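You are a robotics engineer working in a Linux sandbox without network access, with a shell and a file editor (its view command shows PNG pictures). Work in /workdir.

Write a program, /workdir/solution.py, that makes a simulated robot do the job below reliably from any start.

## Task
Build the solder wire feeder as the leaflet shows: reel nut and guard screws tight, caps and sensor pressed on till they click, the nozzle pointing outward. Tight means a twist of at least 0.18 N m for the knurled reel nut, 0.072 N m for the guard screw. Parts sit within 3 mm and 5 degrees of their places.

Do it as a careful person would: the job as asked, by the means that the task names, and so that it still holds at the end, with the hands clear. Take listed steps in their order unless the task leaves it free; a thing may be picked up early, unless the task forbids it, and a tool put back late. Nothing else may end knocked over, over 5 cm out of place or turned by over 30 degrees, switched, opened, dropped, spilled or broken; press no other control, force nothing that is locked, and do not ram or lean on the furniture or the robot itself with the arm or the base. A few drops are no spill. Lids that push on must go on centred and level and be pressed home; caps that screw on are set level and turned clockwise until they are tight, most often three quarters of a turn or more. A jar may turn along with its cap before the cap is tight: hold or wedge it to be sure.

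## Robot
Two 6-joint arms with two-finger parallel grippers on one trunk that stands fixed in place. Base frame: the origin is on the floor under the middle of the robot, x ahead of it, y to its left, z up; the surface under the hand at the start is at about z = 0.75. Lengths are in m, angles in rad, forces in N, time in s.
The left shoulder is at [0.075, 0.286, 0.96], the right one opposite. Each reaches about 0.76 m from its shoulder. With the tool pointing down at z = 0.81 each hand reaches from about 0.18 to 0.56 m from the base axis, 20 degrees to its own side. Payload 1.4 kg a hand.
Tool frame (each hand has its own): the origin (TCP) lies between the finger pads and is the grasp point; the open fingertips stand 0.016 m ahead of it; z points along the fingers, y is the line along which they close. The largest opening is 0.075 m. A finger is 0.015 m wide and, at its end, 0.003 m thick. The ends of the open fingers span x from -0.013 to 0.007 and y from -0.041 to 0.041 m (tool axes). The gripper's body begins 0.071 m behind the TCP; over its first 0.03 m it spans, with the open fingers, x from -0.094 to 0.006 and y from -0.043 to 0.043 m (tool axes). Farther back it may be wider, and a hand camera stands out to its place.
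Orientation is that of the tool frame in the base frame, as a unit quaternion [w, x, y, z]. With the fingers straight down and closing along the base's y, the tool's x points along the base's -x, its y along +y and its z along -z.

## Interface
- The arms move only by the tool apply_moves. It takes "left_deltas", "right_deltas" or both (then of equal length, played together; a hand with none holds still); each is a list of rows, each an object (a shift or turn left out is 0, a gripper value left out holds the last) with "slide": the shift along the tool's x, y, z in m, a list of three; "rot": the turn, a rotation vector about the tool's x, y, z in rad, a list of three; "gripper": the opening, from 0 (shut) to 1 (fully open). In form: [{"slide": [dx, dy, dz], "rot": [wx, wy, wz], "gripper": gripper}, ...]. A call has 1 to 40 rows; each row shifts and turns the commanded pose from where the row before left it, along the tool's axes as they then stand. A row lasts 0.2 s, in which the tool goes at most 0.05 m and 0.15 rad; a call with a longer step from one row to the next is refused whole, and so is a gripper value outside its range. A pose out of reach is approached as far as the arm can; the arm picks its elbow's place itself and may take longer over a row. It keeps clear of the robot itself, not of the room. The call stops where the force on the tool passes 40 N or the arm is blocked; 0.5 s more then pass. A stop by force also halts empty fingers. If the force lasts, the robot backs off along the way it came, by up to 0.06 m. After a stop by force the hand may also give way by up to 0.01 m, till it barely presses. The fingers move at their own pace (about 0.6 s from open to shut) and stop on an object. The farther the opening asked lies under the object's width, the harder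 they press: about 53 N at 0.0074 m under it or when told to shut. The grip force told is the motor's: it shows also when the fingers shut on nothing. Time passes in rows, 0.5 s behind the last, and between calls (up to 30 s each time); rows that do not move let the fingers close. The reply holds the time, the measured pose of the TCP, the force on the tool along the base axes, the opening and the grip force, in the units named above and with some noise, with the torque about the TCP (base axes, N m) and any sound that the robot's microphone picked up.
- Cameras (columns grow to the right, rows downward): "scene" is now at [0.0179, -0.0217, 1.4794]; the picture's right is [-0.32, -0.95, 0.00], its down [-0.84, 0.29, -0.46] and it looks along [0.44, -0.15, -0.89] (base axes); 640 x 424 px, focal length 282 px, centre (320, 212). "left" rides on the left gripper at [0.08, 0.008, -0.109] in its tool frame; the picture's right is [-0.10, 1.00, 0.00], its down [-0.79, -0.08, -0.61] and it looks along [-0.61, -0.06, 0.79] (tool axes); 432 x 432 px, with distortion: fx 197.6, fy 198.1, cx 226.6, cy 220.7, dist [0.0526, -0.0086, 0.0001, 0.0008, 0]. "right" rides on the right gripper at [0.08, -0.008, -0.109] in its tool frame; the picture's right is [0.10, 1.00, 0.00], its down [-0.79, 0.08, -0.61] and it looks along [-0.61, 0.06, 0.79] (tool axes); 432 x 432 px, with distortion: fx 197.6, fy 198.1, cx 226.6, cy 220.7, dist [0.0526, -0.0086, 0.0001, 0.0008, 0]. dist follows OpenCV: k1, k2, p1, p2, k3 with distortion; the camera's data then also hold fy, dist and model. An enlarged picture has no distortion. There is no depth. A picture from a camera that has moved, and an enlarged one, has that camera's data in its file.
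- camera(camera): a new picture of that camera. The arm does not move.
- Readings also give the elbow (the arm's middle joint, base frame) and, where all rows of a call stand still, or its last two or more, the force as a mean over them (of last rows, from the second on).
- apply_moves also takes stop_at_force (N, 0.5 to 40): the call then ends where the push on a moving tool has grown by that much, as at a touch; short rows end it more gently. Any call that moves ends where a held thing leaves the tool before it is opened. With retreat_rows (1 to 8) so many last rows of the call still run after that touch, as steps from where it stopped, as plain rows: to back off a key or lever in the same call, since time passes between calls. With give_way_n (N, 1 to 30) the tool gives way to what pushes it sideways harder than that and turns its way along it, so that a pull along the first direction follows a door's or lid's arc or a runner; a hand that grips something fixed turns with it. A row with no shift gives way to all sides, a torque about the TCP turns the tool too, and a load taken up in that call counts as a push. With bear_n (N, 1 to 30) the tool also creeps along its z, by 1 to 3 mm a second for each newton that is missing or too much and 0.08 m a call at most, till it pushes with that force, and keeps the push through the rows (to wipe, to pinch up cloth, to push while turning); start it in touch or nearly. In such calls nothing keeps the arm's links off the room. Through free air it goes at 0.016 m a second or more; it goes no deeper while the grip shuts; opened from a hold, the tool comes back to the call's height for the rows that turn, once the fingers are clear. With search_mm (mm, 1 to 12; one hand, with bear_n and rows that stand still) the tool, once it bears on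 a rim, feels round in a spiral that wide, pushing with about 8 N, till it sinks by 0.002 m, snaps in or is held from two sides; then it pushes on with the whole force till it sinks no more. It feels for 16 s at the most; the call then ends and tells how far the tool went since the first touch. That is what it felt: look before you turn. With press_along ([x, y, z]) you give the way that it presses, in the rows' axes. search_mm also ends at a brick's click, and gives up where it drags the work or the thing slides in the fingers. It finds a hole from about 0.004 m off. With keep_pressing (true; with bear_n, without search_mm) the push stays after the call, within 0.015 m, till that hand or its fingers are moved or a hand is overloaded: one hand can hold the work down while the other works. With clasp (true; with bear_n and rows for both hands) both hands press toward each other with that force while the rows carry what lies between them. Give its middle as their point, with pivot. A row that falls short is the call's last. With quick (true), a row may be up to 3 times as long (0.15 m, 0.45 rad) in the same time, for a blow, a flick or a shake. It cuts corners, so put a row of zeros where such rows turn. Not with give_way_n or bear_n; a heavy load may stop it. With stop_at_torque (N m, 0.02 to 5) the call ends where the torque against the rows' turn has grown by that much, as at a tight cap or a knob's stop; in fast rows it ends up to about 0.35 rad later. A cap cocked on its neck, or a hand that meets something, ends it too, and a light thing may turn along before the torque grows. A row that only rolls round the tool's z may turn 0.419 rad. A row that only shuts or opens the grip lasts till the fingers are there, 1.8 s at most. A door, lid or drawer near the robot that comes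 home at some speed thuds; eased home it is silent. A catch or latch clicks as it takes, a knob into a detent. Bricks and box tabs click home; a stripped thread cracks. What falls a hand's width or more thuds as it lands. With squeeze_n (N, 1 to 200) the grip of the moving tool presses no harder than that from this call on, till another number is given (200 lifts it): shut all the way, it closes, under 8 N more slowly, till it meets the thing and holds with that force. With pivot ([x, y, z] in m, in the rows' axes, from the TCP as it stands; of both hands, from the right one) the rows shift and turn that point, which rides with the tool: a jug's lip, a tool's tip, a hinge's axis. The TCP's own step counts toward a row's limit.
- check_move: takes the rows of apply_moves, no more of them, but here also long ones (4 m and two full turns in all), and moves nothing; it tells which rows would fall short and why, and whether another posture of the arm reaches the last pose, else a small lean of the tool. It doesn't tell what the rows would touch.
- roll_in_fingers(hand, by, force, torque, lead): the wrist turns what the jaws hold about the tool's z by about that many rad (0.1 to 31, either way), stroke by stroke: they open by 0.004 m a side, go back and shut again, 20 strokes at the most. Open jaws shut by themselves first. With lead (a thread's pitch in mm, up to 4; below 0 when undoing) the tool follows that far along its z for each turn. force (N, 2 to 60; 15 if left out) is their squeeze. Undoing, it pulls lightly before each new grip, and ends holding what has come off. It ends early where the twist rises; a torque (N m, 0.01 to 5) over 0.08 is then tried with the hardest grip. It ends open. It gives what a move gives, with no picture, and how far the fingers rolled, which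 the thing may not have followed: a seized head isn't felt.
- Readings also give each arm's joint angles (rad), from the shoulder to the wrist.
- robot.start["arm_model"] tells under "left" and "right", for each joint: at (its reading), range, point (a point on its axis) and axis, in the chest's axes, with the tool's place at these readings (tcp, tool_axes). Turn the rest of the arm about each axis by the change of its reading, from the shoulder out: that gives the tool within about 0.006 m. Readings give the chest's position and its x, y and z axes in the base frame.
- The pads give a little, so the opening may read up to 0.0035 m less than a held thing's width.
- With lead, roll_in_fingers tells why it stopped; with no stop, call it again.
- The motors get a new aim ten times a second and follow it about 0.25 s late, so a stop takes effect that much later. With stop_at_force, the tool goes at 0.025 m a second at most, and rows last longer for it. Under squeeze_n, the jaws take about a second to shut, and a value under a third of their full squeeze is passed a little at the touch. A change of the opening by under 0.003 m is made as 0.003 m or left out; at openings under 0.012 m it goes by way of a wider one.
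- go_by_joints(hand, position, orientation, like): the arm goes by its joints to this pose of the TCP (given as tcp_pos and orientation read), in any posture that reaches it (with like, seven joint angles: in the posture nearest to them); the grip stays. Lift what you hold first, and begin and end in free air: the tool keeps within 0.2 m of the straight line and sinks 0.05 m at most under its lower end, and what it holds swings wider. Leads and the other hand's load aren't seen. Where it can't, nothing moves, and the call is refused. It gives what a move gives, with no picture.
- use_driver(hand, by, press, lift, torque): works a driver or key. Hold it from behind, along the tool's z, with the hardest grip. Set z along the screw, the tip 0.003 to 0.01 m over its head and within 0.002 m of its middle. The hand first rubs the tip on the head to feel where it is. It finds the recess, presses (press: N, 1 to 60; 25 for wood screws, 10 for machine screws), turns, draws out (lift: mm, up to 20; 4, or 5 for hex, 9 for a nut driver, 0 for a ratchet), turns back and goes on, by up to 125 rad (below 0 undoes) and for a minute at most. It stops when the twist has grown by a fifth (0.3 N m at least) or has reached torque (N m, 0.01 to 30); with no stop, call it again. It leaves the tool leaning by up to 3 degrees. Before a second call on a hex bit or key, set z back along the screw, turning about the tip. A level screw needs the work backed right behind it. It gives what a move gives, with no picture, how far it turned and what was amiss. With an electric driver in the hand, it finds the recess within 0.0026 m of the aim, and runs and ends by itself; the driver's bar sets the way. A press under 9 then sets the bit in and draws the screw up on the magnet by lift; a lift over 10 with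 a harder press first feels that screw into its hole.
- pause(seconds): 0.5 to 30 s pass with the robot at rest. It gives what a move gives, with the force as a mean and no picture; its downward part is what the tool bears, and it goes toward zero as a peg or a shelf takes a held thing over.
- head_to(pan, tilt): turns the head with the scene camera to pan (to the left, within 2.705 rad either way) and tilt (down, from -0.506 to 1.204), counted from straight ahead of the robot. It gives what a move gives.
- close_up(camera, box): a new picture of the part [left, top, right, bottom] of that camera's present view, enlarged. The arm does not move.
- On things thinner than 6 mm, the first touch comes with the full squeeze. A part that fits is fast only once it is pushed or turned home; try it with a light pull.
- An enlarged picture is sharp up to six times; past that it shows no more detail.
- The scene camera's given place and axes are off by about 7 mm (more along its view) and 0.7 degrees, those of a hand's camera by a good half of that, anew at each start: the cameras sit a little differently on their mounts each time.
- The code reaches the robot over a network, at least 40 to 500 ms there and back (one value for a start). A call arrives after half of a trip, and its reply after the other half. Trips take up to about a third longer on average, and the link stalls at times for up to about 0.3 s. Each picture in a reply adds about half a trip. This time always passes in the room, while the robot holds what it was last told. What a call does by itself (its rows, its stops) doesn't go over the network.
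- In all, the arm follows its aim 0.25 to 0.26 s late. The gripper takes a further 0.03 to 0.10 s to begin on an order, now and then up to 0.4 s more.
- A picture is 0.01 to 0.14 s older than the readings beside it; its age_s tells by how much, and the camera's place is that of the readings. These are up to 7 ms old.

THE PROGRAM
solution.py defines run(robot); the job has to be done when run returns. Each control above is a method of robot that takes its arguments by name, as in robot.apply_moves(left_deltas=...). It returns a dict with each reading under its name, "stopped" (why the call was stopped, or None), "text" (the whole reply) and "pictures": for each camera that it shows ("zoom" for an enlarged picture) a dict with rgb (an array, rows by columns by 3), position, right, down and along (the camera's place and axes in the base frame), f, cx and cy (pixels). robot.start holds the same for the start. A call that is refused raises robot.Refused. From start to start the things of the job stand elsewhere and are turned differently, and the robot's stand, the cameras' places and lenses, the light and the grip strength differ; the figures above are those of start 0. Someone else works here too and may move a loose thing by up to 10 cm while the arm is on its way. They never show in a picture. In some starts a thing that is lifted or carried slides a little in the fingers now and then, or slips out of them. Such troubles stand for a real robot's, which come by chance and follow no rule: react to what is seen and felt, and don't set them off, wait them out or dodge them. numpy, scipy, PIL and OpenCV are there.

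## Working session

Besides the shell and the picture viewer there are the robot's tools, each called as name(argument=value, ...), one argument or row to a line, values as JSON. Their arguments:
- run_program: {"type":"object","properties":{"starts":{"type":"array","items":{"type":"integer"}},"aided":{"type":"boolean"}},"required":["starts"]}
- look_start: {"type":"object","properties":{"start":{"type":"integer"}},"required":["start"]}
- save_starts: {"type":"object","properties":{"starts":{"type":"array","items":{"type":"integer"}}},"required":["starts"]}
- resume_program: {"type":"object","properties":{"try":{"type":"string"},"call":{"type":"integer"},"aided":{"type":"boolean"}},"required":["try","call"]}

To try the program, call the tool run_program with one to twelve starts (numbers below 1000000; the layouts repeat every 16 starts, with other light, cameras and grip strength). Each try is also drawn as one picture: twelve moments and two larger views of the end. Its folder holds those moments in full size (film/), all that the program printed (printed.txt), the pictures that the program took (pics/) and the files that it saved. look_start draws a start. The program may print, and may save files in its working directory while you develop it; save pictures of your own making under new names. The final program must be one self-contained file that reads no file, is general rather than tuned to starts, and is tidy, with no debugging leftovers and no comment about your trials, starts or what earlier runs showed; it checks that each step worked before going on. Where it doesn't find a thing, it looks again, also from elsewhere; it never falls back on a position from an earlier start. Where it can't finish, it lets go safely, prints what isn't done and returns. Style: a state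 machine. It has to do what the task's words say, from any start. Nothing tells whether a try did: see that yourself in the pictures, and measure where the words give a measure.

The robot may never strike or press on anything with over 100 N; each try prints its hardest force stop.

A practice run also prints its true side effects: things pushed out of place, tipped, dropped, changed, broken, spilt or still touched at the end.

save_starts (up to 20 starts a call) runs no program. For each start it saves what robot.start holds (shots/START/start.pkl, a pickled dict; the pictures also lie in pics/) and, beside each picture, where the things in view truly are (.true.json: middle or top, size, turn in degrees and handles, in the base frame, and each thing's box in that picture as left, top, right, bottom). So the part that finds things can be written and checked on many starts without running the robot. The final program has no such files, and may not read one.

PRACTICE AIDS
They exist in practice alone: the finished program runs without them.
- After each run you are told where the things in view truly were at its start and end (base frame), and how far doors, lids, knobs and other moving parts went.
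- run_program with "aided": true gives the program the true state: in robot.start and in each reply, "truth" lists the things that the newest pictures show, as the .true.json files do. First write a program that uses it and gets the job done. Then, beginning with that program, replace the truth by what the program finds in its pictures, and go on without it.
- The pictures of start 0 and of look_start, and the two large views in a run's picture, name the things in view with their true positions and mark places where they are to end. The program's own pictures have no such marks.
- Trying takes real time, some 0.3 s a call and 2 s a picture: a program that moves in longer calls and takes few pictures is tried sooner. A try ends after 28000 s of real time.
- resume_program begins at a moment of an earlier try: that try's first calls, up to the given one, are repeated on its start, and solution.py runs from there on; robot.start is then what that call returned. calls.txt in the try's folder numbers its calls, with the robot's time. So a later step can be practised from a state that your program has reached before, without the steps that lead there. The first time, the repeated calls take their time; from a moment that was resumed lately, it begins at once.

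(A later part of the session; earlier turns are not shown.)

```bash
cd /workdir; cat src/h_plan.py src/i_job.py
```

```text
# ---------------------------------------------------------------- planning the moves of a part

TILTS = radians([-30, -20, -10, 0, 10, 20, 28, 35, 40, 44])
FINGER_GAP = 4.5 * MM
PICK_RISE = 0.035
STAGING_COST = 2.5


class Grips:
    """The ways to hold a kind of part in one rest: tool poses in the part's frame and the widths held."""

    def __init__(self, kind, up):
        self.kind, self.up, self.rest = kind, up, kind.resting(up)
        centre = apply(self.rest, kind.handle)
        tips = kind.tips if upright(self.rest) else max(centre[2] - 5 * MM, 1.2 * MM)
        tools, widths = [], []
        for axis, width in kind.closings(up):
            for azimuth in heading(self.rest[:3, :3] @ axis) + np.array([pi / 2, -pi / 2]):
                for tilt in TILTS:
                    turn = pointing(azimuth, tilt)
                    tool = shift(*centre) @ turn @ shift(-np.clip(1.5 + 6.5 * tilt, -3, 6.3) * MM, 0, -15 * MM)
                    tools.append(shift(z=tips - apply(tool, FINGER)[:, 2].min()) @ tool)
                    widths.append(width)
        self.poses, self.widths = inv(self.rest) @ np.array(tools).reshape(-1, 4, 4), np.array(widths)

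    def set_down(self, up):
        """Which grips can stand the part in that rest, and the part's poses as they let go, leaning if need be."""
        rest, chosen, leaning = self.kind.resting(up), [], []
        for index, tool in enumerate(rest @ self.poses):
            tilt = np.arctan2(-tool[2, 0], -tool[2, 2])
            lean = tilt - np.clip(tilt, TILTS[0], TILTS[-1])
            frame = pose(rot(lean * tool[:3, 1])) @ rest
            if abs(tool[2, 1]) < 0.05 and abs(lean) < 0.6 * self.kind.steadiness(up, tool[:3, 1]) + 1e-3:
                chosen.append(index)
                leaning.append(shift(z=-apply(frame, self.kind.shape.cloud)[:, 2].min()) @ frame)
        return np.array(chosen, int), np.array(leaning).reshape(-1, 4, 4)


class Move:
    """One carry: the arm, its grip, and where the part goes; rest is how it will lie if that is on the bench."""

    def __init__(self, cost, arm=None, grip=None, width=0.0, goal=None, rest=None):
        self.cost, self.arm, self.grip, self.width, self.goal, self.rest = cost, arm, grip, width, goal, rest


class Planner:
    """Finds the next carry that brings a part to one of its goals, by way of spots on the bench where needed."""

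    def __init__(self, arms, relief, kind, goals, rise, spots):
        self.arms, self.relief, self.kind, self.goals, self.rise, self.spots = arms, relief, kind, goals, rise, spots

    def costs(self, arm, frames, poses, widths, rise):
        """Per frame of the part and per grip."""
        tools = frames @ poses
        cost = np.full(tools.shape[:2], np.inf)
        for width in np.unique(widths):
            same = widths == width
            cost[:, same] = self.relief.cost(arm, tools[:, same], width + 2 * FINGER_GAP, rise)
        return cost + 0.25 * np.arccos(-tools[..., 2, 2].clip(-1, 1))

    def mounting(self, arm, grips):
        """Per grip, the best move that ends at a goal."""
        if not len(self.goals):
            return [Move(np.inf)] * len(grips.poses)
        cost = self.costs(arm, self.goals[:, None], grips.poses, grips.widths, self.rise)
        tilts = np.arccos(-(self.goals[0] @ grips.poses)[:, 2, 2].clip(-1, 1))
        cost += self.kind.tilt_cost * tilts ** 2
        return [Move(column.min(), arm, grip, width, self.goals[column.argmin()])
                for column, grip, width in zip(cost.T, grips.poses, grips.widths)]

    def places(self, up):
        same_all_round = self.kind.folds == ROUND and abs(up[2]) > 0.9
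        yaws = rz(radians(np.arange(0, 1 if same_all_round else 60 if self.kind.folds == 6 else 360, 20)))
        return np.array([shift(*spot) @ yaw for spot in self.spots for yaw in yaws])

    def plan(self, frame, barred=(), must_stage=False):
        """The first move of the cheapest way from that pose; barred are (arm, grip) that have failed."""
        ups = self.kind.rests_from(frame[2, :3])
        grips = [Grips(self.kind, up) for up in ups]
        onward = {(arm, 0): self.mounting(arm, grips[0]) for arm in self.arms}
        here = {arm: self.costs(arm, frame[None, None], grips[0].poses, grips[0].widths, PICK_RISE)[0]
                for arm in self.arms}
        for arm, grip in barred:
            here[arm] += [1.5 * (gap(grip, other)[1] < 0.3) for other in grips[0].poses]

        def best():
            cost, move = min(((cost + move.cost, move) for arm in self.arms
                              for cost, move in zip(here[arm], onward[arm, 0])),
                             key=lambda one: one[0], default=(np.inf, Move(np.inf)))
            return Move(cost, move.arm, move.grip, move.width, move.goal, move.rest)

        if best().cost > STAGING_COST + 1 and len(self.spots) or must_stage:
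            onward.update({(arm, k): self.mounting(arm, grips[k]) for arm in self.arms for k in range(1, len(ups))})
            self.add_staging(grips, onward, must_stage)
        return best()

    def add_staging(self, grips, onward, must_stage):
        """Improve the moves onward from each grip by those that set the part down and take it anew."""
        places = [self.places(one.up) for one in grips]
        take = {(arm, k): self.costs(arm, (places[k] @ one.rest)[:, None], one.poses, one.widths, PICK_RISE)
                for arm in self.arms for k, one in enumerate(grips)}
        puts = []
        for (k, one), (j, other) in product(enumerate(grips), repeat=2):
            chosen, leaning = one.set_down(other.up)
            if len(chosen) and (j == k or other.up[2] > one.up[2] + 0.5):
                lean = np.arccos((leaning[:, 2, :3] @ other.up).clip(-1, 1))
                for arm in self.arms:
                    cost = take[arm, k] if j == k else self.costs(arm, places[j][:, None] @ leaning, one.poses[chosen],
                                                                  one.widths[chosen], PICK_RISE)
                    puts.append((arm, k, j, chosen, leaning, cost + STAGING_COST + 2 * lean))
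        for turn in range(3):
            worth = [np.min([(take[arm, k] + [move.cost for move in onward[arm, k]]).min(1, initial=np.inf)
                             for arm in self.arms], axis=0) for k in range(len(grips))]
            if must_stage:
                worth = [np.minimum(value, 20) for value in worth]
                onward.update({(arm, 0): [Move(np.inf)] * len(grips[0].poses) for arm in self.arms})
            for arm, k, j, chosen, leaning, cost in puts:
                for index, frame, column in zip(chosen, leaning, cost.T + worth[j]):
                    if column.min() < onward[arm, k][index].cost:
                        place = places[j][column.argmin()]
                        onward[arm, k][index] = Move(column.min(), arm, grips[k].poses[index], grips[k].widths[index],
                                                     place @ frame, place @ grips[j].rest)
            if must_stage:
                break


def free_spots(relief, bench, radius, count=12):
    """Places on the bench with room for a part, spread over where the hands work best."""
    x, y = np.meshgrid(np.arange(0.22, 0.53, 0.01), np.arange(-0.56, 0.5, 0.01))
    spots = np.c_[x.ravel(), y.ravel(), 0 * x.ravel() + relief.level]
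    taken = relief.layers[6] > relief.level + MM
    room = cv2.distanceTransform(np.uint8(~taken), cv2.DIST_L2, 5) * relief.CELLS[6]
    room = room[tuple(np.int32((spots[:, :2] - relief.CORNER) / relief.CELLS[6]).T)] - radius
    inland = np.array([cv2.pointPolygonTest(np.float32(bench[:, :2]), spot[:2], True) for spot in spots]) - radius
    worth = room.clip(None, 0.05) + inland.clip(None, 0.06) / 2 - norm((spots[:, :2] - (0.3, 0)) * (0.3, 0.1), axis=1)
    worth[(room < 0.008) | (inland < 0.02)] = -np.inf
    chosen = []
    while len(chosen) < count and worth.max() > -np.inf:
        chosen.append(spots[worth.argmax()])
        worth[norm(spots - chosen[-1], axis=1) < 0.07] = -np.inf
    return chosen


# ---------------------------------------------------------------- the job

HEAD = {"pan": -0.2, "tilt": 0.95}
AREA = (0.12, -0.72), (0.92, 0.58)


class Stuck(Exception):
    """The job can't go on."""


class Part:
    """A loose part on the bench, and the grips that have failed on it."""

    def __init__(self, kind, frame):
        self.kind, self.pose, self.barred = kind, frame, []


class Cell:
    """The robot and what is known of the bench, with the ways to look and to move about."""

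    def __init__(self, robot):
        self.link, self.calibration = Link(robot), Calibration()
        self.arms = [Arm(self.link, name, self.calibration) for name in SIDES]
        self.scene_fix, self.stand, self.bench = np.eye(4), None, None
        self.loose, self.fitted, self.clutter = [], {}, []
        self.random = np.random.default_rng(0)

    @property
    def level(self):
        return self.calibration.level

    @property
    def chassis(self):
        return self.calibration.chassis()

    def on_chassis(self, but=None):
        return [(step.kind.shape, self.chassis @ place, 0.5 * MM) for step, place in self.fitted.items() if step is not but]

    def on_bench(self, but=None):
        stand = [] if self.stand is None else [(TOOL_STAND, self.stand, MM)]
        return stand + [(part.kind.shape, part.pose, MM) for part in self.loose if part is not but]

    def things(self, but=None):
        return [(CHASSIS, self.chassis, MM)] + self.on_chassis(but) + self.on_bench(but)

    def relief(self, but=None):
        return Relief(self.level, slabs_of(self.things(but) + [(TRUNK, np.eye(4))]) + self.clutter)

    def scene_picture(self):
        """The scene camera's picture, four times enlarged, its middle put together from close-ups."""
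        whole = self.link("camera", camera="scene")["pictures"]["scene"]
        rgb = np.float32(cv2.resize(whole["rgb"], None, fx=4, fy=4, interpolation=cv2.INTER_CUBIC))
        for top, left in product((70, 176, 282), (80, 240, 400)):
            tile = self.link("close_up", camera="scene", box=[left, top, left + 160, top + 106])["pictures"]["zoom"]
            patch = rgb[4 * top:4 * top + 424, 4 * left:4 * left + 640]
            dim = (patch.max(2) < 190) & (tile["rgb"].max(2) < 190)
            patch[:] = tile["rgb"] * ((patch[dim].sum() + 1) / (tile["rgb"][dim].sum() + 1))
        return dict(whole, rgb=rgb, f=4 * whole["f"], cx=4 * whole["cx"], cy=4 * whole["cy"])

    def from_above(self, picture):
        view = View(picture, self.scene_fix @ camera_pose(picture))
        return [view.from_above(*AREA, self.level, step) for step in (3 * MM, 0.8 * MM)]

    def park(self, arm):
        if abs(arm.joints - PARKED).max() > 0.1:
            arm.travel(self.relief().route(arm, PARKED, arm.width))

    def go(self, arm, goal, opening=None, load=None, but=None):
        """Bring a hand to a pose round what is in the way, the other being parked; true if it got there."""
        for other in self.arms:
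            if other is not arm:
                self.park(other)
        points = np.zeros((0, 3)) if load is None else apply(load[1], load[0].point[::5])
        legs = self.relief(but).route(arm, arm.nearest(goal), max(arm.width, opening or 0), points)
        return arm.travel(legs, opening, 1.0 if load is None else 0.8) and gap(arm.tool, goal)[0] < 0.012

    def vantage(self, arm, points, earlier=(), lowest=0.15):
        """A pose from which a hand's camera sees most of these points, unlike the earlier ones, and which it sees."""
        count, relief = 4000, self.relief()
        tools = pointing(self.random.uniform(-pi, pi, count), self.random.uniform(-0.3, 0.7, count))
        tools[:, :2, 3] = points[:, :2].mean(0) + self.random.normal(0, 0.11, (count, 2))
        tools[:, 2, 3] = self.level + lowest + self.random.uniform(0, 0.08, count)
        cost = strain(arm, tools)
        tools, cost = tools[cost < 1.2], cost[cost < 1.2]
        clear = ~relief.hit(apply(tools, np.vstack([BODY, fingers(FULLY_OPEN)[::3]])), 24)
        tools, cost = tools[clear], cost[clear]
        if not len(tools):
            return None, np.zeros(len(points), bool)
        cameras = tools @ arm.mount
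        seen = apply(inv(cameras), points)
        flat, distance = seen[..., :2] / seen[..., 2:].clip(1e-3), norm(seen, axis=-1)
        shown = (abs(flat[..., 0]) < 0.85) & (flat[..., 1] > -0.9) & (flat[..., 1] < 0.1)
        rays = unit(cameras[:, None, :3, 3] - points)
        shown &= ~relief.hit(points[:, None] + rays[:, :, None] * np.geomspace(0.006, 0.14, 14)[:, None], 1)
        worth = 4 * (shown / (1 + (distance / 0.3) ** 2)).mean(1) - 0.5 * cost
        if len(earlier):
            worth += 0.6 * norm(arm.solve(tools)[:, None] - earlier, axis=-1).min(1).clip(0, 2) * shown.mean(1)
        return tools[worth.argmax()], shown[worth.argmax()]

    def sight_chassis(self, arm, around, span, load=()):
        """Look at the chassis round these points and learn from it; its pose as seen from here, or None."""
        view, expected = arm.look(around), self.chassis
        others = [arm.jaws(1.5 * MM)] + self.on_chassis() + self.on_bench() + list(load)
        leeway, fits = (span / 2,) * 3 + (2.5 * span,) * 3, []
        for start in (expected, slide_match(view, CHASSIS, expected, others, span)[0]):
            rough = Fit([view], CHASSIS, start, leeway, others, reach=np.clip(500 * span, 5, 16))
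            fits.append(Fit([view], CHASSIS, rough.pose, leeway, others, expected=start, reach=4))
        fit = max(fits, key=lambda one: one.quality)
        if fit.quality < 0.62 or fit.length < 250:
            return None
        seen = inv(arm.tool) @ fit.pose
        self.calibration.learn(arm, fit)
        return arm.tool @ seen


class Job(Cell):
    """The state machine. Each state is a method that returns the next one."""

    def __init__(self, robot):
        super().__init__(robot)
        self.todo, self.tries = list(STEPS), Counter()
        self.picture = self.part = self.move = self.held = None

    @property
    def step(self):
        return self.todo[0]

    def attempt(self, what, most):
        self.tries[len(self.todo), what] += 1
        if self.tries[len(self.todo), what] > most:
            raise Stuck(what)

    def begin(self):
        rows = {arm.name + "_deltas": arm.rows([np.linspace(arm.joints, PARKED, 30)]) for arm in self.arms}
        count = max(map(len, rows.values()))
        self.link("apply_moves", **{key: some + [{}] * (count - len(some)) for key, some in rows.items()})
        self.link("head_to", **HEAD)
        for arm in self.arms:
            arm.aim = arm.read
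            if not (arm.find_camera() or arm.find_camera()):
                raise Stuck("a hand's camera doesn't show its fingers")
        return self.find_fixtures

    def find_fixtures(self):
        self.attempt("the chassis isn't found", 4)
        self.picture = self.scene_picture()
        coarse, fine = self.from_above(self.picture)
        self.bench = bench_outline(fine, self.level)
        stand = find_tool_stand(coarse, fine, self.level)
        self.stand = stand.pose if stand and stand.quality > 0.4 else None
        found = find_chassis(coarse, fine, self.level, self.on_bench())
        if found.quality < 0.6:
            return self.find_fixtures
        self.calibration.place_chassis(found.pose, 0.012, 0.02)
        self.clutter = slabs_of_clutter(fine, fine.cover([self.bench]) & ~fine.green & ~fine.mask(self.things(), 8),
                                        self.level)
        deck = apply(self.chassis, rectangle(200, 80, DECK + 8) * MM)
        for arm in self.arms:
            earlier = []
            for _ in range(6):
                goal, _ = self.vantage(arm, deck, earlier)
                if goal is None or len(earlier) == 3:
                    break
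                self.go(arm, goal)
                if self.sight_chassis(arm, apply(self.chassis, CHASSIS.cloud), 0.02 if earlier else 0.045) is not None:
                    earlier.append(arm.joints)
            if not earlier:
                return self.find_fixtures
        self.scene_fix = self.chassis @ inv(found.pose) @ self.scene_fix
        if self.stand is not None:
            self.stand = self.chassis @ inv(found.pose) @ self.stand
        return self.take_stock

    def survey(self):
        self.attempt("the %s isn't found" % self.step.kind.name, 6)
        for arm in self.arms:
            self.park(arm)
        self.picture = self.scene_picture()
        return self.take_stock

    def take_stock(self):
        _, view = self.from_above(self.picture)
        self.picture, self.loose, self.bench = None, [], bench_outline(view, self.level)
        wanted = Counter(step.kind for step in self.todo if step not in self.fitted)
        found, left = find_parts(view, list(wanted), self.bench, self.things())
        for _, kind, frame in found:
            wanted[kind] -= 1
            if wanted[kind] >= 0:
                self.loose.append(Part(kind, frame))
        self.clutter = slabs_of_clutter(view, left, self.level)
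        return self.choose

    def choose(self):
        if not self.todo:
            return self.finish
        step = self.step
        if step in self.fitted:
            return self.fasten
        plans = [(self.plan(part, step), part) for part in self.loose if part.kind is step.kind]
        if not plans:
            return self.survey
        self.move, self.part = min(plans, key=lambda plan: plan[0].cost)
        if self.move.cost == np.inf:
            raise Stuck("the %s can't be reached" % step.kind.name)
        return self.pick

    def plan(self, part, step):
        relief = self.relief(part)
        spots = free_spots(relief, self.bench, part.kind.shape.radius)
        planner = Planner(self.arms, relief, part.kind, step.goals(self.chassis), step.entry - step.start + 0.012, spots)
        return planner.plan(part.pose, part.barred)

    def pick(self):
        self.attempt("the %s can't be picked up" % self.part.kind.name, 12)
        part, move, arm, kind = self.part, self.move, self.move.arm, self.part.kind
        opening = move.width + 2 * FINGER_GAP
        if not self.go(arm, shift(z=PICK_RISE) @ part.pose @ move.grip, opening):
            part.barred.append((arm, move.grip))
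            return self.choose
        view = arm.look(apply(part.pose, kind.shape.cloud), 0.014)
        score, seen = fit_lying(view, kind, part.pose, 0.012, [arm.jaws()] + self.things(part), height_doubt=0.001)
        if score < 0.35:
            return self.survey
        expected, part.pose = part.pose, kind.nearest_turn(seen, part.pose)
        distance, angle = gap(expected, part.pose)
        if distance > 0.007 or angle > 0.2:
            return self.choose
        goal = part.pose @ move.grip
        arm.settle(shift(z=0.008) @ goal, 1.2 * MM, 2)
        if not arm.settle(goal, 0.7 * MM) or abs(arm.grip(0) - move.width + MM) > 3 * MM:
            arm.grip(opening)
            arm.glide(shift(z=PICK_RISE) @ arm.tool)
            part.barred.append((arm, move.grip))
            return self.choose
        self.held = inv(move.grip)
        self.held[:3, 3] = ((inv(arm.tool) @ part.pose)[:3, 3] * (1, 0, 1) + self.held[:3, 3] * (0, 1, 0))
        self.loose.remove(part)
        arm.glide(shift(z=PICK_RISE) @ arm.tool)
        return self.mount if move.rest is None else self.stage

    def carry(self, goal):
        """Carry the held part to that pose and see how it sits in the fingers; false if it has gone."""
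        arm, shape = self.move.arm, self.part.kind.shape
        self.go(arm, goal @ inv(self.held), load=(shape, self.held))
        if arm.width < self.move.width - 4 * MM:
            return False
        view = arm.look(apply(arm.tool @ self.held, shape.cloud), 0.008)
        fit = fit_held(view, self.part.kind, arm.tool @ self.held, arm.tool, [arm.jaws()])
        self.held = inv(arm.tool) @ fit.pose
        return True

    def let_go(self, rise):
        arm, self.held = self.move.arm, None
        arm.grip(self.move.width + 2 * FINGER_GAP)
        arm.glide(shift(z=rise) @ arm.tool)

    def lost(self):
        self.held = None
        return self.survey

    def stage(self):
        arm, part, goal = self.move.arm, self.part, self.move.goal
        if not self.carry(shift(z=0.02) @ goal):
            return self.lost
        arm.settle(shift(z=0.004) @ goal @ inv(self.held), MM, 2)
        arm.glide(shift(z=-0.5 * MM) @ goal @ inv(self.held), 0.08, touching=True)
        self.let_go(PICK_RISE)
        self.loose.append(Part(part.kind, self.move.rest))
        return self.choose

    def mount(self):
        arm, step = self.move.arm, self.step
        in_chassis = inv(self.chassis) @ self.move.goal
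        if not self.carry(shift(z=step.entry - step.start + 0.012) @ self.move.goal):
            return self.lost
        deck = apply(step.place(self.chassis, 0), circle(150, 0, sides=8) * MM)
        chassis = self.sight_chassis(arm, deck, 0.008, [(step.kind.shape, arm.tool @ self.held, MM)])
        if chassis is None:
            raise Stuck("chassis lost")

        def tool(height):
            return shift(z=height - step.start) @ chassis @ in_chassis @ inv(self.held)

        def lower(height, pace):
            arm.glide(tool(height), pace, touching=True)
            return arm.tool[2, 3] - tool(height)[2, 3]

        arm.settle(tool(step.entry + 3 * MM), 0.4 * MM, 4)
        print("entry", lower(max(step.entry - 5 * MM, step.start - MM), 0.08))
        print("seat", lower(step.start - 2 * MM, 0.2))
        if step.clicks:
            for force in (12, 20, 30):
                arm.play([{}] * 3, bear_n=force, press_along=(-arm.tool[2, :3]).tolist())
                print("press", force, arm.tool[2, 3] - tool(step.seat)[2, 3])
        self.let_go(max(step.entry - step.start, 0) + 0.02)
        self.fitted[step] = inv(chassis) @ chassis @ in_chassis
        return self.check

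    def check(self):
        step, arm = self.step, self.move.arm
        place = self.chassis @ self.fitted[step]
        view = arm.look(apply(place, step.kind.shape.cloud), 0.012)
        Fit([view], step.kind.shape, place, (0.0007, 0.0007, 0.004, 0.01, 0.01, 0.05), [arm.jaws()] + self.things(step))
        if not step.pitch:
            self.todo.pop(0)
        return self.choose

    def fasten(self):
        return None

    def finish(self):
        for arm in self.arms:
            self.park(arm)


def run(robot):
    state = Job(robot).begin
    while state:
        state = state()
```

```bash
cd /workdir; cat dev_tail.py e1.py show.py dv.py t17.py t18.py; ls runs
```

```text
# ================================================================ DEV
import pickle, io, base64, time, traceback, os, zlib
np.set_printoptions(precision=1, suppress=True, linewidth=200)
_print = print
class D: calls=0; log=open('log.txt','w'); fits=[]; job=None; n=0; shots=[]
def print(*a):
    D.log.write('[%d %.0fs] '%(D.calls,D.job.link.reply['time_s'] if D.job else 0)+' '.join('%.1fmm'%(x*1000) if isinstance(x,np.floating) else str(x) for x in a)+'\n'); D.log.flush()
def _names():
    return {**{id(k):('kind',i) for i,k in enumerate(KINDS)},**{id(k):('step',i) for i,k in enumerate(STEPS)},**{id(k.shape):('shape',i) for i,k in enumerate(KINDS)},id(CHASSIS):('g','CHASSIS'),id(TOOL_STAND):('g','TOOL_STAND'),id(DECK_PLATE):('g','DECK_PLATE'),
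            **{id(v):('g',k) for k,v in globals().items() if isinstance(v,type) and v.__module__==__name__}}
def dumps(obj,robot=None):
    names=_names()
    class P(pickle.Pickler):
        def persistent_id(self,o):
            if robot is not None and o is robot: return ('robot',0)
            if type(o) is Shape and id(o) not in names: return ('jaws',getattr(o,'width',75))
            return names.get(id(o))
    f=io.BytesIO(); P(f).dump(obj); return f.getvalue()
def loads(b,robot=None):
    class U(pickle.Unpickler):
        def persistent_load(self,p):
            t,i=p
            return robot if t=='robot' else KINDS[i] if t=='kind' else STEPS[i] if t=='step' else KINDS[i].shape if t=='shape' else jaws_shape(i) if t=='jaws' else globals()[i]
    return U(io.BytesIO(b)).load()
_js=jaws_shape
def jaws_shape(w):
    s=_js(w); s.width=w; return s
_call=Link.__call__
def _logged(self,control,**a):
    D.calls+=1
    r=_call(self,control,**a)
    extra=[l for l in r['text'].split('\n') if not any(l.startswith(p) for p in ('time_s','left_','right_','chest','head pan','left joints allow','right joints allow'))]
    if control not in('close_up','camera') and (r['stopped'] or extra): print('  ',control,{k:v for k,v in a.items() if 'deltas' not in k and k!='press_along'},'->',r['stopped'],' | '.join(extra)[:500])
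    if 'truth' in r: D.truth=r['truth']
    return r
Link.__call__=_logged
_look=Arm.look
def _looked(self,*a,**k):
    p=self.read; v=_look(self,*a,**k)
    v.tag=D.calls; v.tool=self.tool; v.width=self.width; return v
Arm.look=_looked
def keep_view(name,view,**data):
    if not hasattr(view,'tag'): return
    f='v%03d'%view.tag
    if not os.path.exists(f+'.jpg'): cv2.imwrite(f+'.jpg',np.uint8(view.rgb)[...,::-1],[cv2.IMWRITE_JPEG_QUALITY,98,cv2.IMWRITE_JPEG_SAMPLING_FACTOR,cv2.IMWRITE_JPEG_SAMPLING_FACTOR_444])
    D.shots.append(dict(data,name=name,tag=view.tag,f=view.f,cx=view.centre[0]+.5,cy=view.centre[1]+.5,camera=view.camera,tool=view.tool,width=view.width))
def delta(a,b,m=np.zeros(3),ax=np.eye(3)): return '%s %s'%((apply(a,m)-apply(b,m))@ax*1000,degrees(rotvec(a@inv(b)))@ax)
_fl=fit_lying
def fit_lying(view,kind,frame,span,others,*a,**k):
    s,T=_fl(view,kind,frame,span,others,*a,**k)
    if hasattr(view,'tag') and view.size[0]==432:
        print('   lying',kind.name,'%.2f'%s,delta(kind.nearest_turn(T,frame),frame,kind.shape.middle)); keep_view('lying',view,kind=kind,shape=kind.shape,start=frame,pose=T,others=others,q=s)
    return s,T
_fh=fit_held
def fit_held(view,kind,expected,tool,others,*a,**k):
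    F=_fh(view,kind,expected,tool,others,*a,**k)
    print('   held',kind.name,'%.2f w%.1f'%(F.quality,view.width*1000),delta(F.pose,expected,kind.shape.middle,tool[:3,:3])); keep_view('held',view,kind=kind,shape=kind.shape,start=expected,pose=F.pose,others=others,q=F.quality)
    return F
_Fi=Fit.__init__
def _fi(self,views,shape,start,leeway,others=(),*a,**k):
    _Fi(self,views,shape,start,leeway,others,*a,**k); self.view=views[0]; self.args=dict(shape=shape,start=start,others=others); D.last=self
Fit.__init__=_fi
_learn=Calibration.learn
def _learned(self,arm,fit):
    print('   chassis',arm.name,'%.2f %d'%(fit.quality,fit.length),delta(fit.pose,self.chassis(),apply(inv(fit.pose),arm.tool[:3,3])))
    keep_view('chassis',fit.view,pose=fit.pose,q=fit.quality,**fit.args); _learn(self,arm,fit)
Calibration.learn=_learned
_sc=Cell.sight_chassis
def _sighted(self,*a,**k):
    r=_sc(self,*a,**k)
    if r is None: F=D.last; print('   chassis NOT SEEN %.2f %d'%(F.quality,F.length)); keep_view('nochassis',F.view,pose=F.pose,q=F.quality,**F.args)
    return r
Cell.sight_chassis=_sighted
_settle=Arm.settle
def _settled(self,goal,*a,**k):
    c=D.calls; r=_settle(self,goal,*a,**k); print('   settle',D.calls-c,r,delta(self.tool,goal)); return r
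Arm.settle=_settled
def tilt_of(T): return round(degrees(np.arctan2(-T[2,0],-T[2,2])))
RESUME=None
def hook(job,state): return state
def run(robot):
    if RESUME:
        D.calls,name,job=loads(zlib.decompress(base64.b64decode(RESUME)),robot); job.link.reply={**job.link.reply,**robot.start}; state=getattr(job,name)
    else: job=Job(robot); state=job.begin
    D.job=job; states={}; t0=time.time()
    try:
        while state:
            state=hook(job,state)
            if not state: break
            name=state.__name__; txt=''
            if name=='pick': m=job.move; txt='%s %s cost %.1f %s tilt %d>%d %s'%(job.part.kind.name,job.part.pose[:3,3]*1000,m.cost,m.arm.name,tilt_of(job.part.pose@m.grip),tilt_of(m.goal@m.grip),'mount' if m.rest is None else 'stage %s'%(m.rest[:2,3]*1000))
            print(name.upper(),txt)
            if getattr(job,'picture',None) is None:
                keep=job.link.reply; job.link.reply={k:v for k,v in keep.items() if k not in('pictures','truth','arm_model')}; states[D.calls,name]=zlib.compress(dumps((D.calls,name,job),robot)); job.link.reply=keep
            last=getattr(D,'last',None)
            state=job.advance(state) if hasattr(job,'advance') else state()
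            if name=='check' and D.last is not last and not hasattr(job,'advance'):
                F=D.last; print('   seated %.2f'%F.quality,delta(F.pose,F.args['start'])); keep_view('check',F.view,pose=F.pose,q=F.quality,**F.args)
            if name=='take_stock': print('   stock',len(job.loose),[p.kind.name for p in job.loose] if len(job.loose)<6 else '')
    except Exception as e:
        print(traceback.format_exc()); _print('ERROR',repr(e))
    finally:
        open('views.pkl','wb').write(dumps(D.shots)); pickle.dump(states,open('states.pkl','wb'))
        _print('left',len(job.todo),'calls',D.calls,'sim %.0fs real %.0fs'%(job.link.reply['time_s'],time.time()-t0))
def hook(job,state):
    rng=np.random.default_rng(1); arm=job.arms[0]; rec=[]; robot=job.link.robot
    job.go(arm,shift(.33,-.15,.93)@pointing(0.4,0))
    # self collision map
    out=[]
    while len(out)<160:
        T=shift(rng.uniform(.18,.36),rng.uniform(-.55,.15),rng.uniform(.766,.88))@pointing(rng.uniform(-2,2.6),rng.uniform(-.5,.8))
        if strain(arm,T)==np.inf: continue
        R=forward(1,arm.solve(T)); x=apply(R,BODY)[:,0].min()
        if not .1<x<.185: continue
        step=inv(arm.aim)@R
        try: r=robot.check_move(right_deltas=[{'slide':step[:3,3].tolist(),'rot':rotvec(step).tolist()}]); out.append((R,r['text']))
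        except Exception as e: out.append((R,'REFUSED '+str(e)))
    pickle.dump(out,open('self.pkl','wb'))
    def note(tag,goal): rec.append((tag,job.link.reply['time_s'],goal.copy(),arm.read,arm.reading('ft_force')))
    for p,az,t in (((.42,-.25,.92),0.,0.),((.3,-.05,.86),1.2,.3),((.33,-.42,.84),-1.,0.)):
        goal=shift(*p)@pointing(az,t); job.go(arm,goal); cmd=forward(1,arm.solve(goal)); note('go',cmd)
        for k in range(3): job.link('pause',seconds=.5); note('pause',cmd)
        for d in ((1,0,0),(1,0,0),(-1,0,0),(-1,0,0),(0,1,0),(0,-1,0),(0,0,.5),(0,0,.5),(0,0,-1),(3,3,0),(0,0,-8),(0,0,8)):
            v=cmd[:3,:3].T@np.array(d)*MM; cmd=cmd@shift(*v)
            job.link('apply_moves',right_deltas=[{'slide':v.tolist()}]); note(str(d),cmd)
            job.link('pause',seconds=.5); note('pause',cmd)
        arm.aim=arm.read
    pickle.dump(rec,open('rec.pkl','wb'))
from dv import *
# show.py RUN [from-to | tags.. | names..]
S=shots(sys.argv[1]); a=sys.argv[2:]
def ok(s): return not a or any(x==s['name'] or x==str(s['tag']) or ('-' in x and int(x.split('-')[0])<=s['tag']<=int(x.split('-')[1])) for x in a)
S=[s for s in S if ok(s)][:30]; n=len(S)
sheet([draw(s['view'],[(s['shape'],s['pose'])],others=s['others'],text='%d %s %.2f'%(s['tag'],s['name'],s['q'])) for s in S],min(n,3) if n<7 else 4 if n<13 else 6,scale=1 if n<7 else .85 if n<13 else .7)
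import pickle, json, glob, os, sys
_g={'__name__':'sol'}
for _f in sorted(glob.glob('/workdir/src/[a-z]_*.py')): exec(compile(open(_f).read(),_f,'exec'),_g)
globals().update({k:v for k,v in _g.items() if k!='__name__'})
def campose(pic): return camera_pose(pic)
def ortho(T): return T
def view_of(pic): return View(pic,campose(pic))
def view_file(f):
    p=json.load(open(f+'.json')); p['rgb']=cv2.imread(f+'.png')[...,::-1].copy(); return view_of(p)
def loads(b,robot=None):
    import io
    class U(pickle.Unpickler):
        def persistent_load(self,p):
            t,i=p
            return robot if t=='robot' else KINDS[i] if t=='kind' else STEPS[i] if t=='step' else KINDS[i].shape if t=='shape' else jaws_shape(i) if t=='jaws' else _g[i]
    return U(io.BytesIO(b)).load()
def rundir(r): return glob.glob(f'/workdir/runs/{r}*')[0]
def shots(r):
    d=rundir(r); S=loads(open(d+'/views.pkl','rb').read())
    for s in S: s['view']=View(dict(s,rgb=cv2.imread(d+'/v%03d.jpg'%s['tag'])[...,::-1]),s['camera'])
    return S
def state(r,call,name=None):
    import zlib
    S=pickle.load(open(rundir(r)+'/states.pkl','rb')); k=[k for k in S if k[0]==call and name in(None,k[1])][0]
    return loads(zlib.decompress(S[k]))[2]
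def delta(a,b,m=np.zeros(3),ax=np.eye(3)): return '%s %s'%((apply(a,m)-apply(b,m))@ax*1000,degrees(rotvec(a@inv(b)))@ax)
def draw(v,items,k=1,others=(),text=''):
    im=cv2.resize(np.uint8(v.rgb.clip(0,255)),None,fx=k,fy=k,interpolation=cv2.INTER_CUBIC)
    for sh,T in items:
        _,px,n,l=v.outline(sh,T,others,most=5000)
        for p in px: cv2.circle(im,tuple(np.int32(((p+.5)*k-.5)*8)),4,(255,0,255),-1,cv2.LINE_AA,3)
    cv2.putText(im,text,(4,16),0,.55,(255,255,0),2)
    return im
def sheet(ims,cols,f='/workdir/tmp/a.png',scale=1):
    h=max(i.shape[0] for i in ims); w=max(i.shape[1] for i in ims)
    M=np.zeros((h*((len(ims)+cols-1)//cols),w*cols,3),np.uint8)
    for k,i in enumerate(ims): M[k//cols*h:k//cols*h+i.shape[0],k%cols*w:k%cols*w+i.shape[1]]=i
    if scale!=1: M=cv2.resize(M,None,fx=scale,fy=scale,interpolation=cv2.INTER_AREA)
    cv2.imwrite(f,M[...,::-1])
np.set_printoptions(precision=2,suppress=True,linewidth=170)
from t12 import *
keep=pickle.load(open('tmp/keep.pkl','rb')); W={}
for st in range(32,48):
    f,v=stitched(st); E,CT,ST=keep[st]; v.camera=E@v.camera; t0=time.time()
    bench=bench_outline(v,.75)
    found,left=find_parts(v,KINDS,bench,[(CHASSIS,CT,.001),(TOOL_STAND,ST,.001)])
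    cnt={k.name:sum(f[1] is k for f in found) for k in KINDS}
    cl=slabs_of_clutter(v,left,.75)
    print(st,len(found),'%.1fs'%(time.time()-t0),[(k.name,round(s,2)) for s,k,T in found if s<.7],'COUNT',{n:c for n,c in cnt.items() if c!=(2 if n in('roller cap','guard screw') else 1)},len(cl))
    W[st]=dict(chassis=CT,stand=ST,parts=[(k.name,T) for s,k,T in found],clutter=cl,bench=bench)
pickle.dump(W,open('tmp/worlds.pkl','wb'))
from dv import *
import time,sys
W=pickle.load(open('tmp/worlds.pkl','rb')); K={k.name:k for k in KINDS}
class R: start=pickle.load(open('shots/15/start.pkl','rb'))
L=Link(R); arms=[Arm(L,h,Calibration()) for h in SIDES]
def desc(arm,T): 
    q=arm.solve(T); return '%s t%d r%d'%(arm.name[0],round(degrees(np.arctan2(-T[2,0],-T[2,2]))),degrees(q[5]))
if __name__=='__main__':
  for st in map(int,sys.argv[1:]) if sys.argv[1:] else W:
    w=W[st]; C=w['chassis']; loose=[[K[n],T] for n,T in w['parts']]; fixed=[(CHASSIS,C),(TOOL_STAND,w['stand']),(TRUNK,np.eye(4))]; out=[]; t0=time.time()
    for step in STEPS:
        c=[p for p in loose if p[0] is step.kind]
        if not c: out.append(step.kind.name+' MISSING'); continue
        p=c[0]; txt=''
        for n in range(4):
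            rel=Relief(.75,slabs_of(fixed+[(k.shape,T) for k,T in loose if T is not p[1]])+w['clutter'])
            m=Planner(arms,rel,step.kind,step.goals(C),step.entry-step.start+.012,free_spots(rel,w['bench'],step.kind.shape.radius)).plan(p[1])
            if m.cost==np.inf: txt+=' NO PLAN'; break
            txt+=' [%.1f %s>%s]'%(m.cost,desc(m.arm,p[1]@m.grip),desc(m.arm,m.goal@m.grip)[2:])
            if m.rest is None: break
            p[1]=m.rest
        loose=[q for q in loose if q is not p]; fixed.append((step.kind.shape,step.place(C,step.seat)))
        if n or m.cost>3 or sys.argv[1:]: out.append(step.kind.name[-6:]+txt)
    print(st,'%.0fs'%(time.time()-t0),'; '.join(out))
002_start1
003_start1
004_start1
005_start1
006_start6
006_start8
007_start13
008_start13
009_start15
009_start31
010_start32
010_start33
010_start34
010_start35
010_start36
010_start37
010_start38
010_start39
011_start40
011_start41
011_start42
011_start43
011_start44
011_start45
011_start46
011_start47
012_start13
013_start13
014_start13
```

View /workdir/start0/pics/000_scene.png

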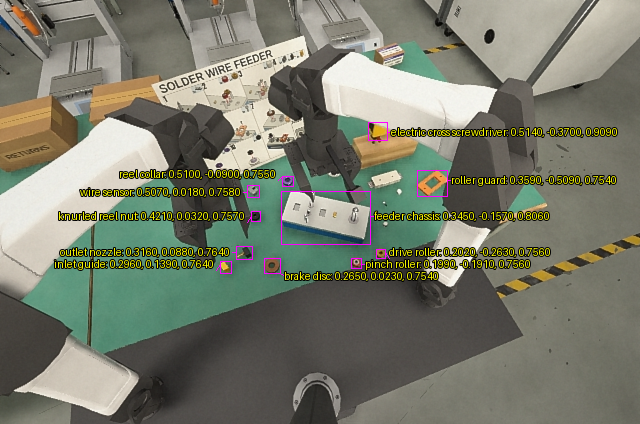

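```bash
cd /workdir; ls runs/002_start1/pics runs/003_start1/pics pics tmp | head -120; cat shots/15/pics/*scene.true.json 2>/dev/null | head -c 3000
```

```text
pics:

runs/002_start1/pics:
000_left.json
000_left.png
000_right.json
000_right.png
000_scene.json
000_scene.png

runs/003_start1/pics:
000_left.json
000_left.png
000_right.json
000_right.png
000_scene.json
000_scene.png
001_zoom.json
001_zoom.png
003_zoom.json
003_zoom.png

tmp:
a.png
arm.pkl
b.png
keep.pkl
poses.pkl
poses2.pkl
worlds.pkl
x
{"time_s": 0.0, "things": [{"name": "feeder chassis", "centre": [0.454, -0.034, 0.806], "size": [0.23, 0.096, 0.112], "yaw": -90.0, "tilt": 0, "foot_top_z": [0.75, 0.862], "box": [281, 169, 366, 213]}, {"name": "brake disc", "centre": [0.413, 0.32, 0.754], "size": [0.04, 0.04, 0.008], "yaw": -156.0, "tilt": 0, "foot_top_z": [0.75, 0.758], "box": [190, 207, 205, 221]}, {"name": "solder wire reel", "centre": [0.488, 0.219, 0.768], "size": [0.056, 0.056, 0.036], "yaw": -16.0, "tilt": 0, "foot_top_z": [0.75, 0.786], "box": [225, 176, 246, 199]}, {"name": "reel collar", "centre": [0.403, 0.164, 0.755], "size": [0.032, 0.032, 0.01], "yaw": 115.0, "tilt": 0, "foot_top_z": [0.75, 0.76], "box": [247, 209, 259, 221]}, {"name": "drive roller", "centre": [0.31, -0.192, 0.756], "size": [0.024, 0.024, 0.012], "yaw": -165.0, "tilt": 0, "foot_top_z": [0.75, 0.762], "box": [379, 235, 389, 245]}, {"name": "pinch roller", "centre": [0.381, -0.232, 0.756], "size": [0.024, 0.024, 0.012], "yaw": 38.0, "tilt": 0, "foot_top_z": [0.75, 0.762], "box": [390, 211, 399, 221]}, {"name": "inlet guide", "centre": [0.539, 0.285, 0.764], "size": [0.014, 0.022, 0.028], "yaw": 41.0, "tilt": 0, "foot_top_z": [0.75, 0.778], "box": [209, 169, 216, 180]}, {"name": "outlet nozzle", "centre": [0.315, -0.073, 0.764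], "size": [0.037, 0.022, 0.028], "yaw": 39.0, "tilt": 0, "foot_top_z": [0.75, 0.778], "box": [336, 234, 348, 248]}, {"name": "roller guard", "centre": [0.312, -0.346, 0.754], "size": [0.046, 0.092, 0.008], "yaw": 123.0, "tilt": 0, "foot_top_z": [0.75, 0.758], "box": [422, 220, 459, 254]}, {"name": "knurled reel nut", "centre": [0.296, 0.071, 0.757], "size": [0.028, 0.028, 0.015], "yaw": -43.0, "tilt": 0, "foot_top_z": [0.75, 0.765], "box": [281, 243, 292, 255]}, {"name": "roller cap", "centre": [0.536, -0.07, 0.755], "size": [0.013, 0.013, 0.01], "yaw": 177.0, "tilt": 0, "foot_top_z": [0.75, 0.76]}, {"name": "roller cap", "centre": [0.564, 0.042, 0.755], "size": [0.013, 0.013, 0.01], "yaw": -45.0, "tilt": 0, "foot_top_z": [0.75, 0.76]}, {"name": "wire sensor", "centre": [0.268, 0.143, 0.758], "size": [0.016, 0.028, 0.022], "yaw": -75.0, "tilt": 90, "foot_top_z": [0.75, 0.766], "box": [252, 254, 264, 267]}, {"name": "guard screw", "centre": [0.577, -0.14, 0.753], "size": [0.009, 0.009, 0.016], "yaw": -167.0, "tilt": 78, "foot_top_z": [0.746, 0.761]}, {"name": "guard screw", "centre": [0.413, -0.4, 0.753], "size": [0.009, 0.009, 0.016], "yaw": -97.0, "tilt": 78, "foot_top_z": [0.746, 0.761]}, {"name": "cross screwdriver", "centre": [0.565, -0.353, 0.851], "size": [0.032, 0.028, 0.19], "yaw": -90.0, "tilt": 1, "foot_top_z": [0.756, 0.946], "box": [429, 113, 451, 150]}]}
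```

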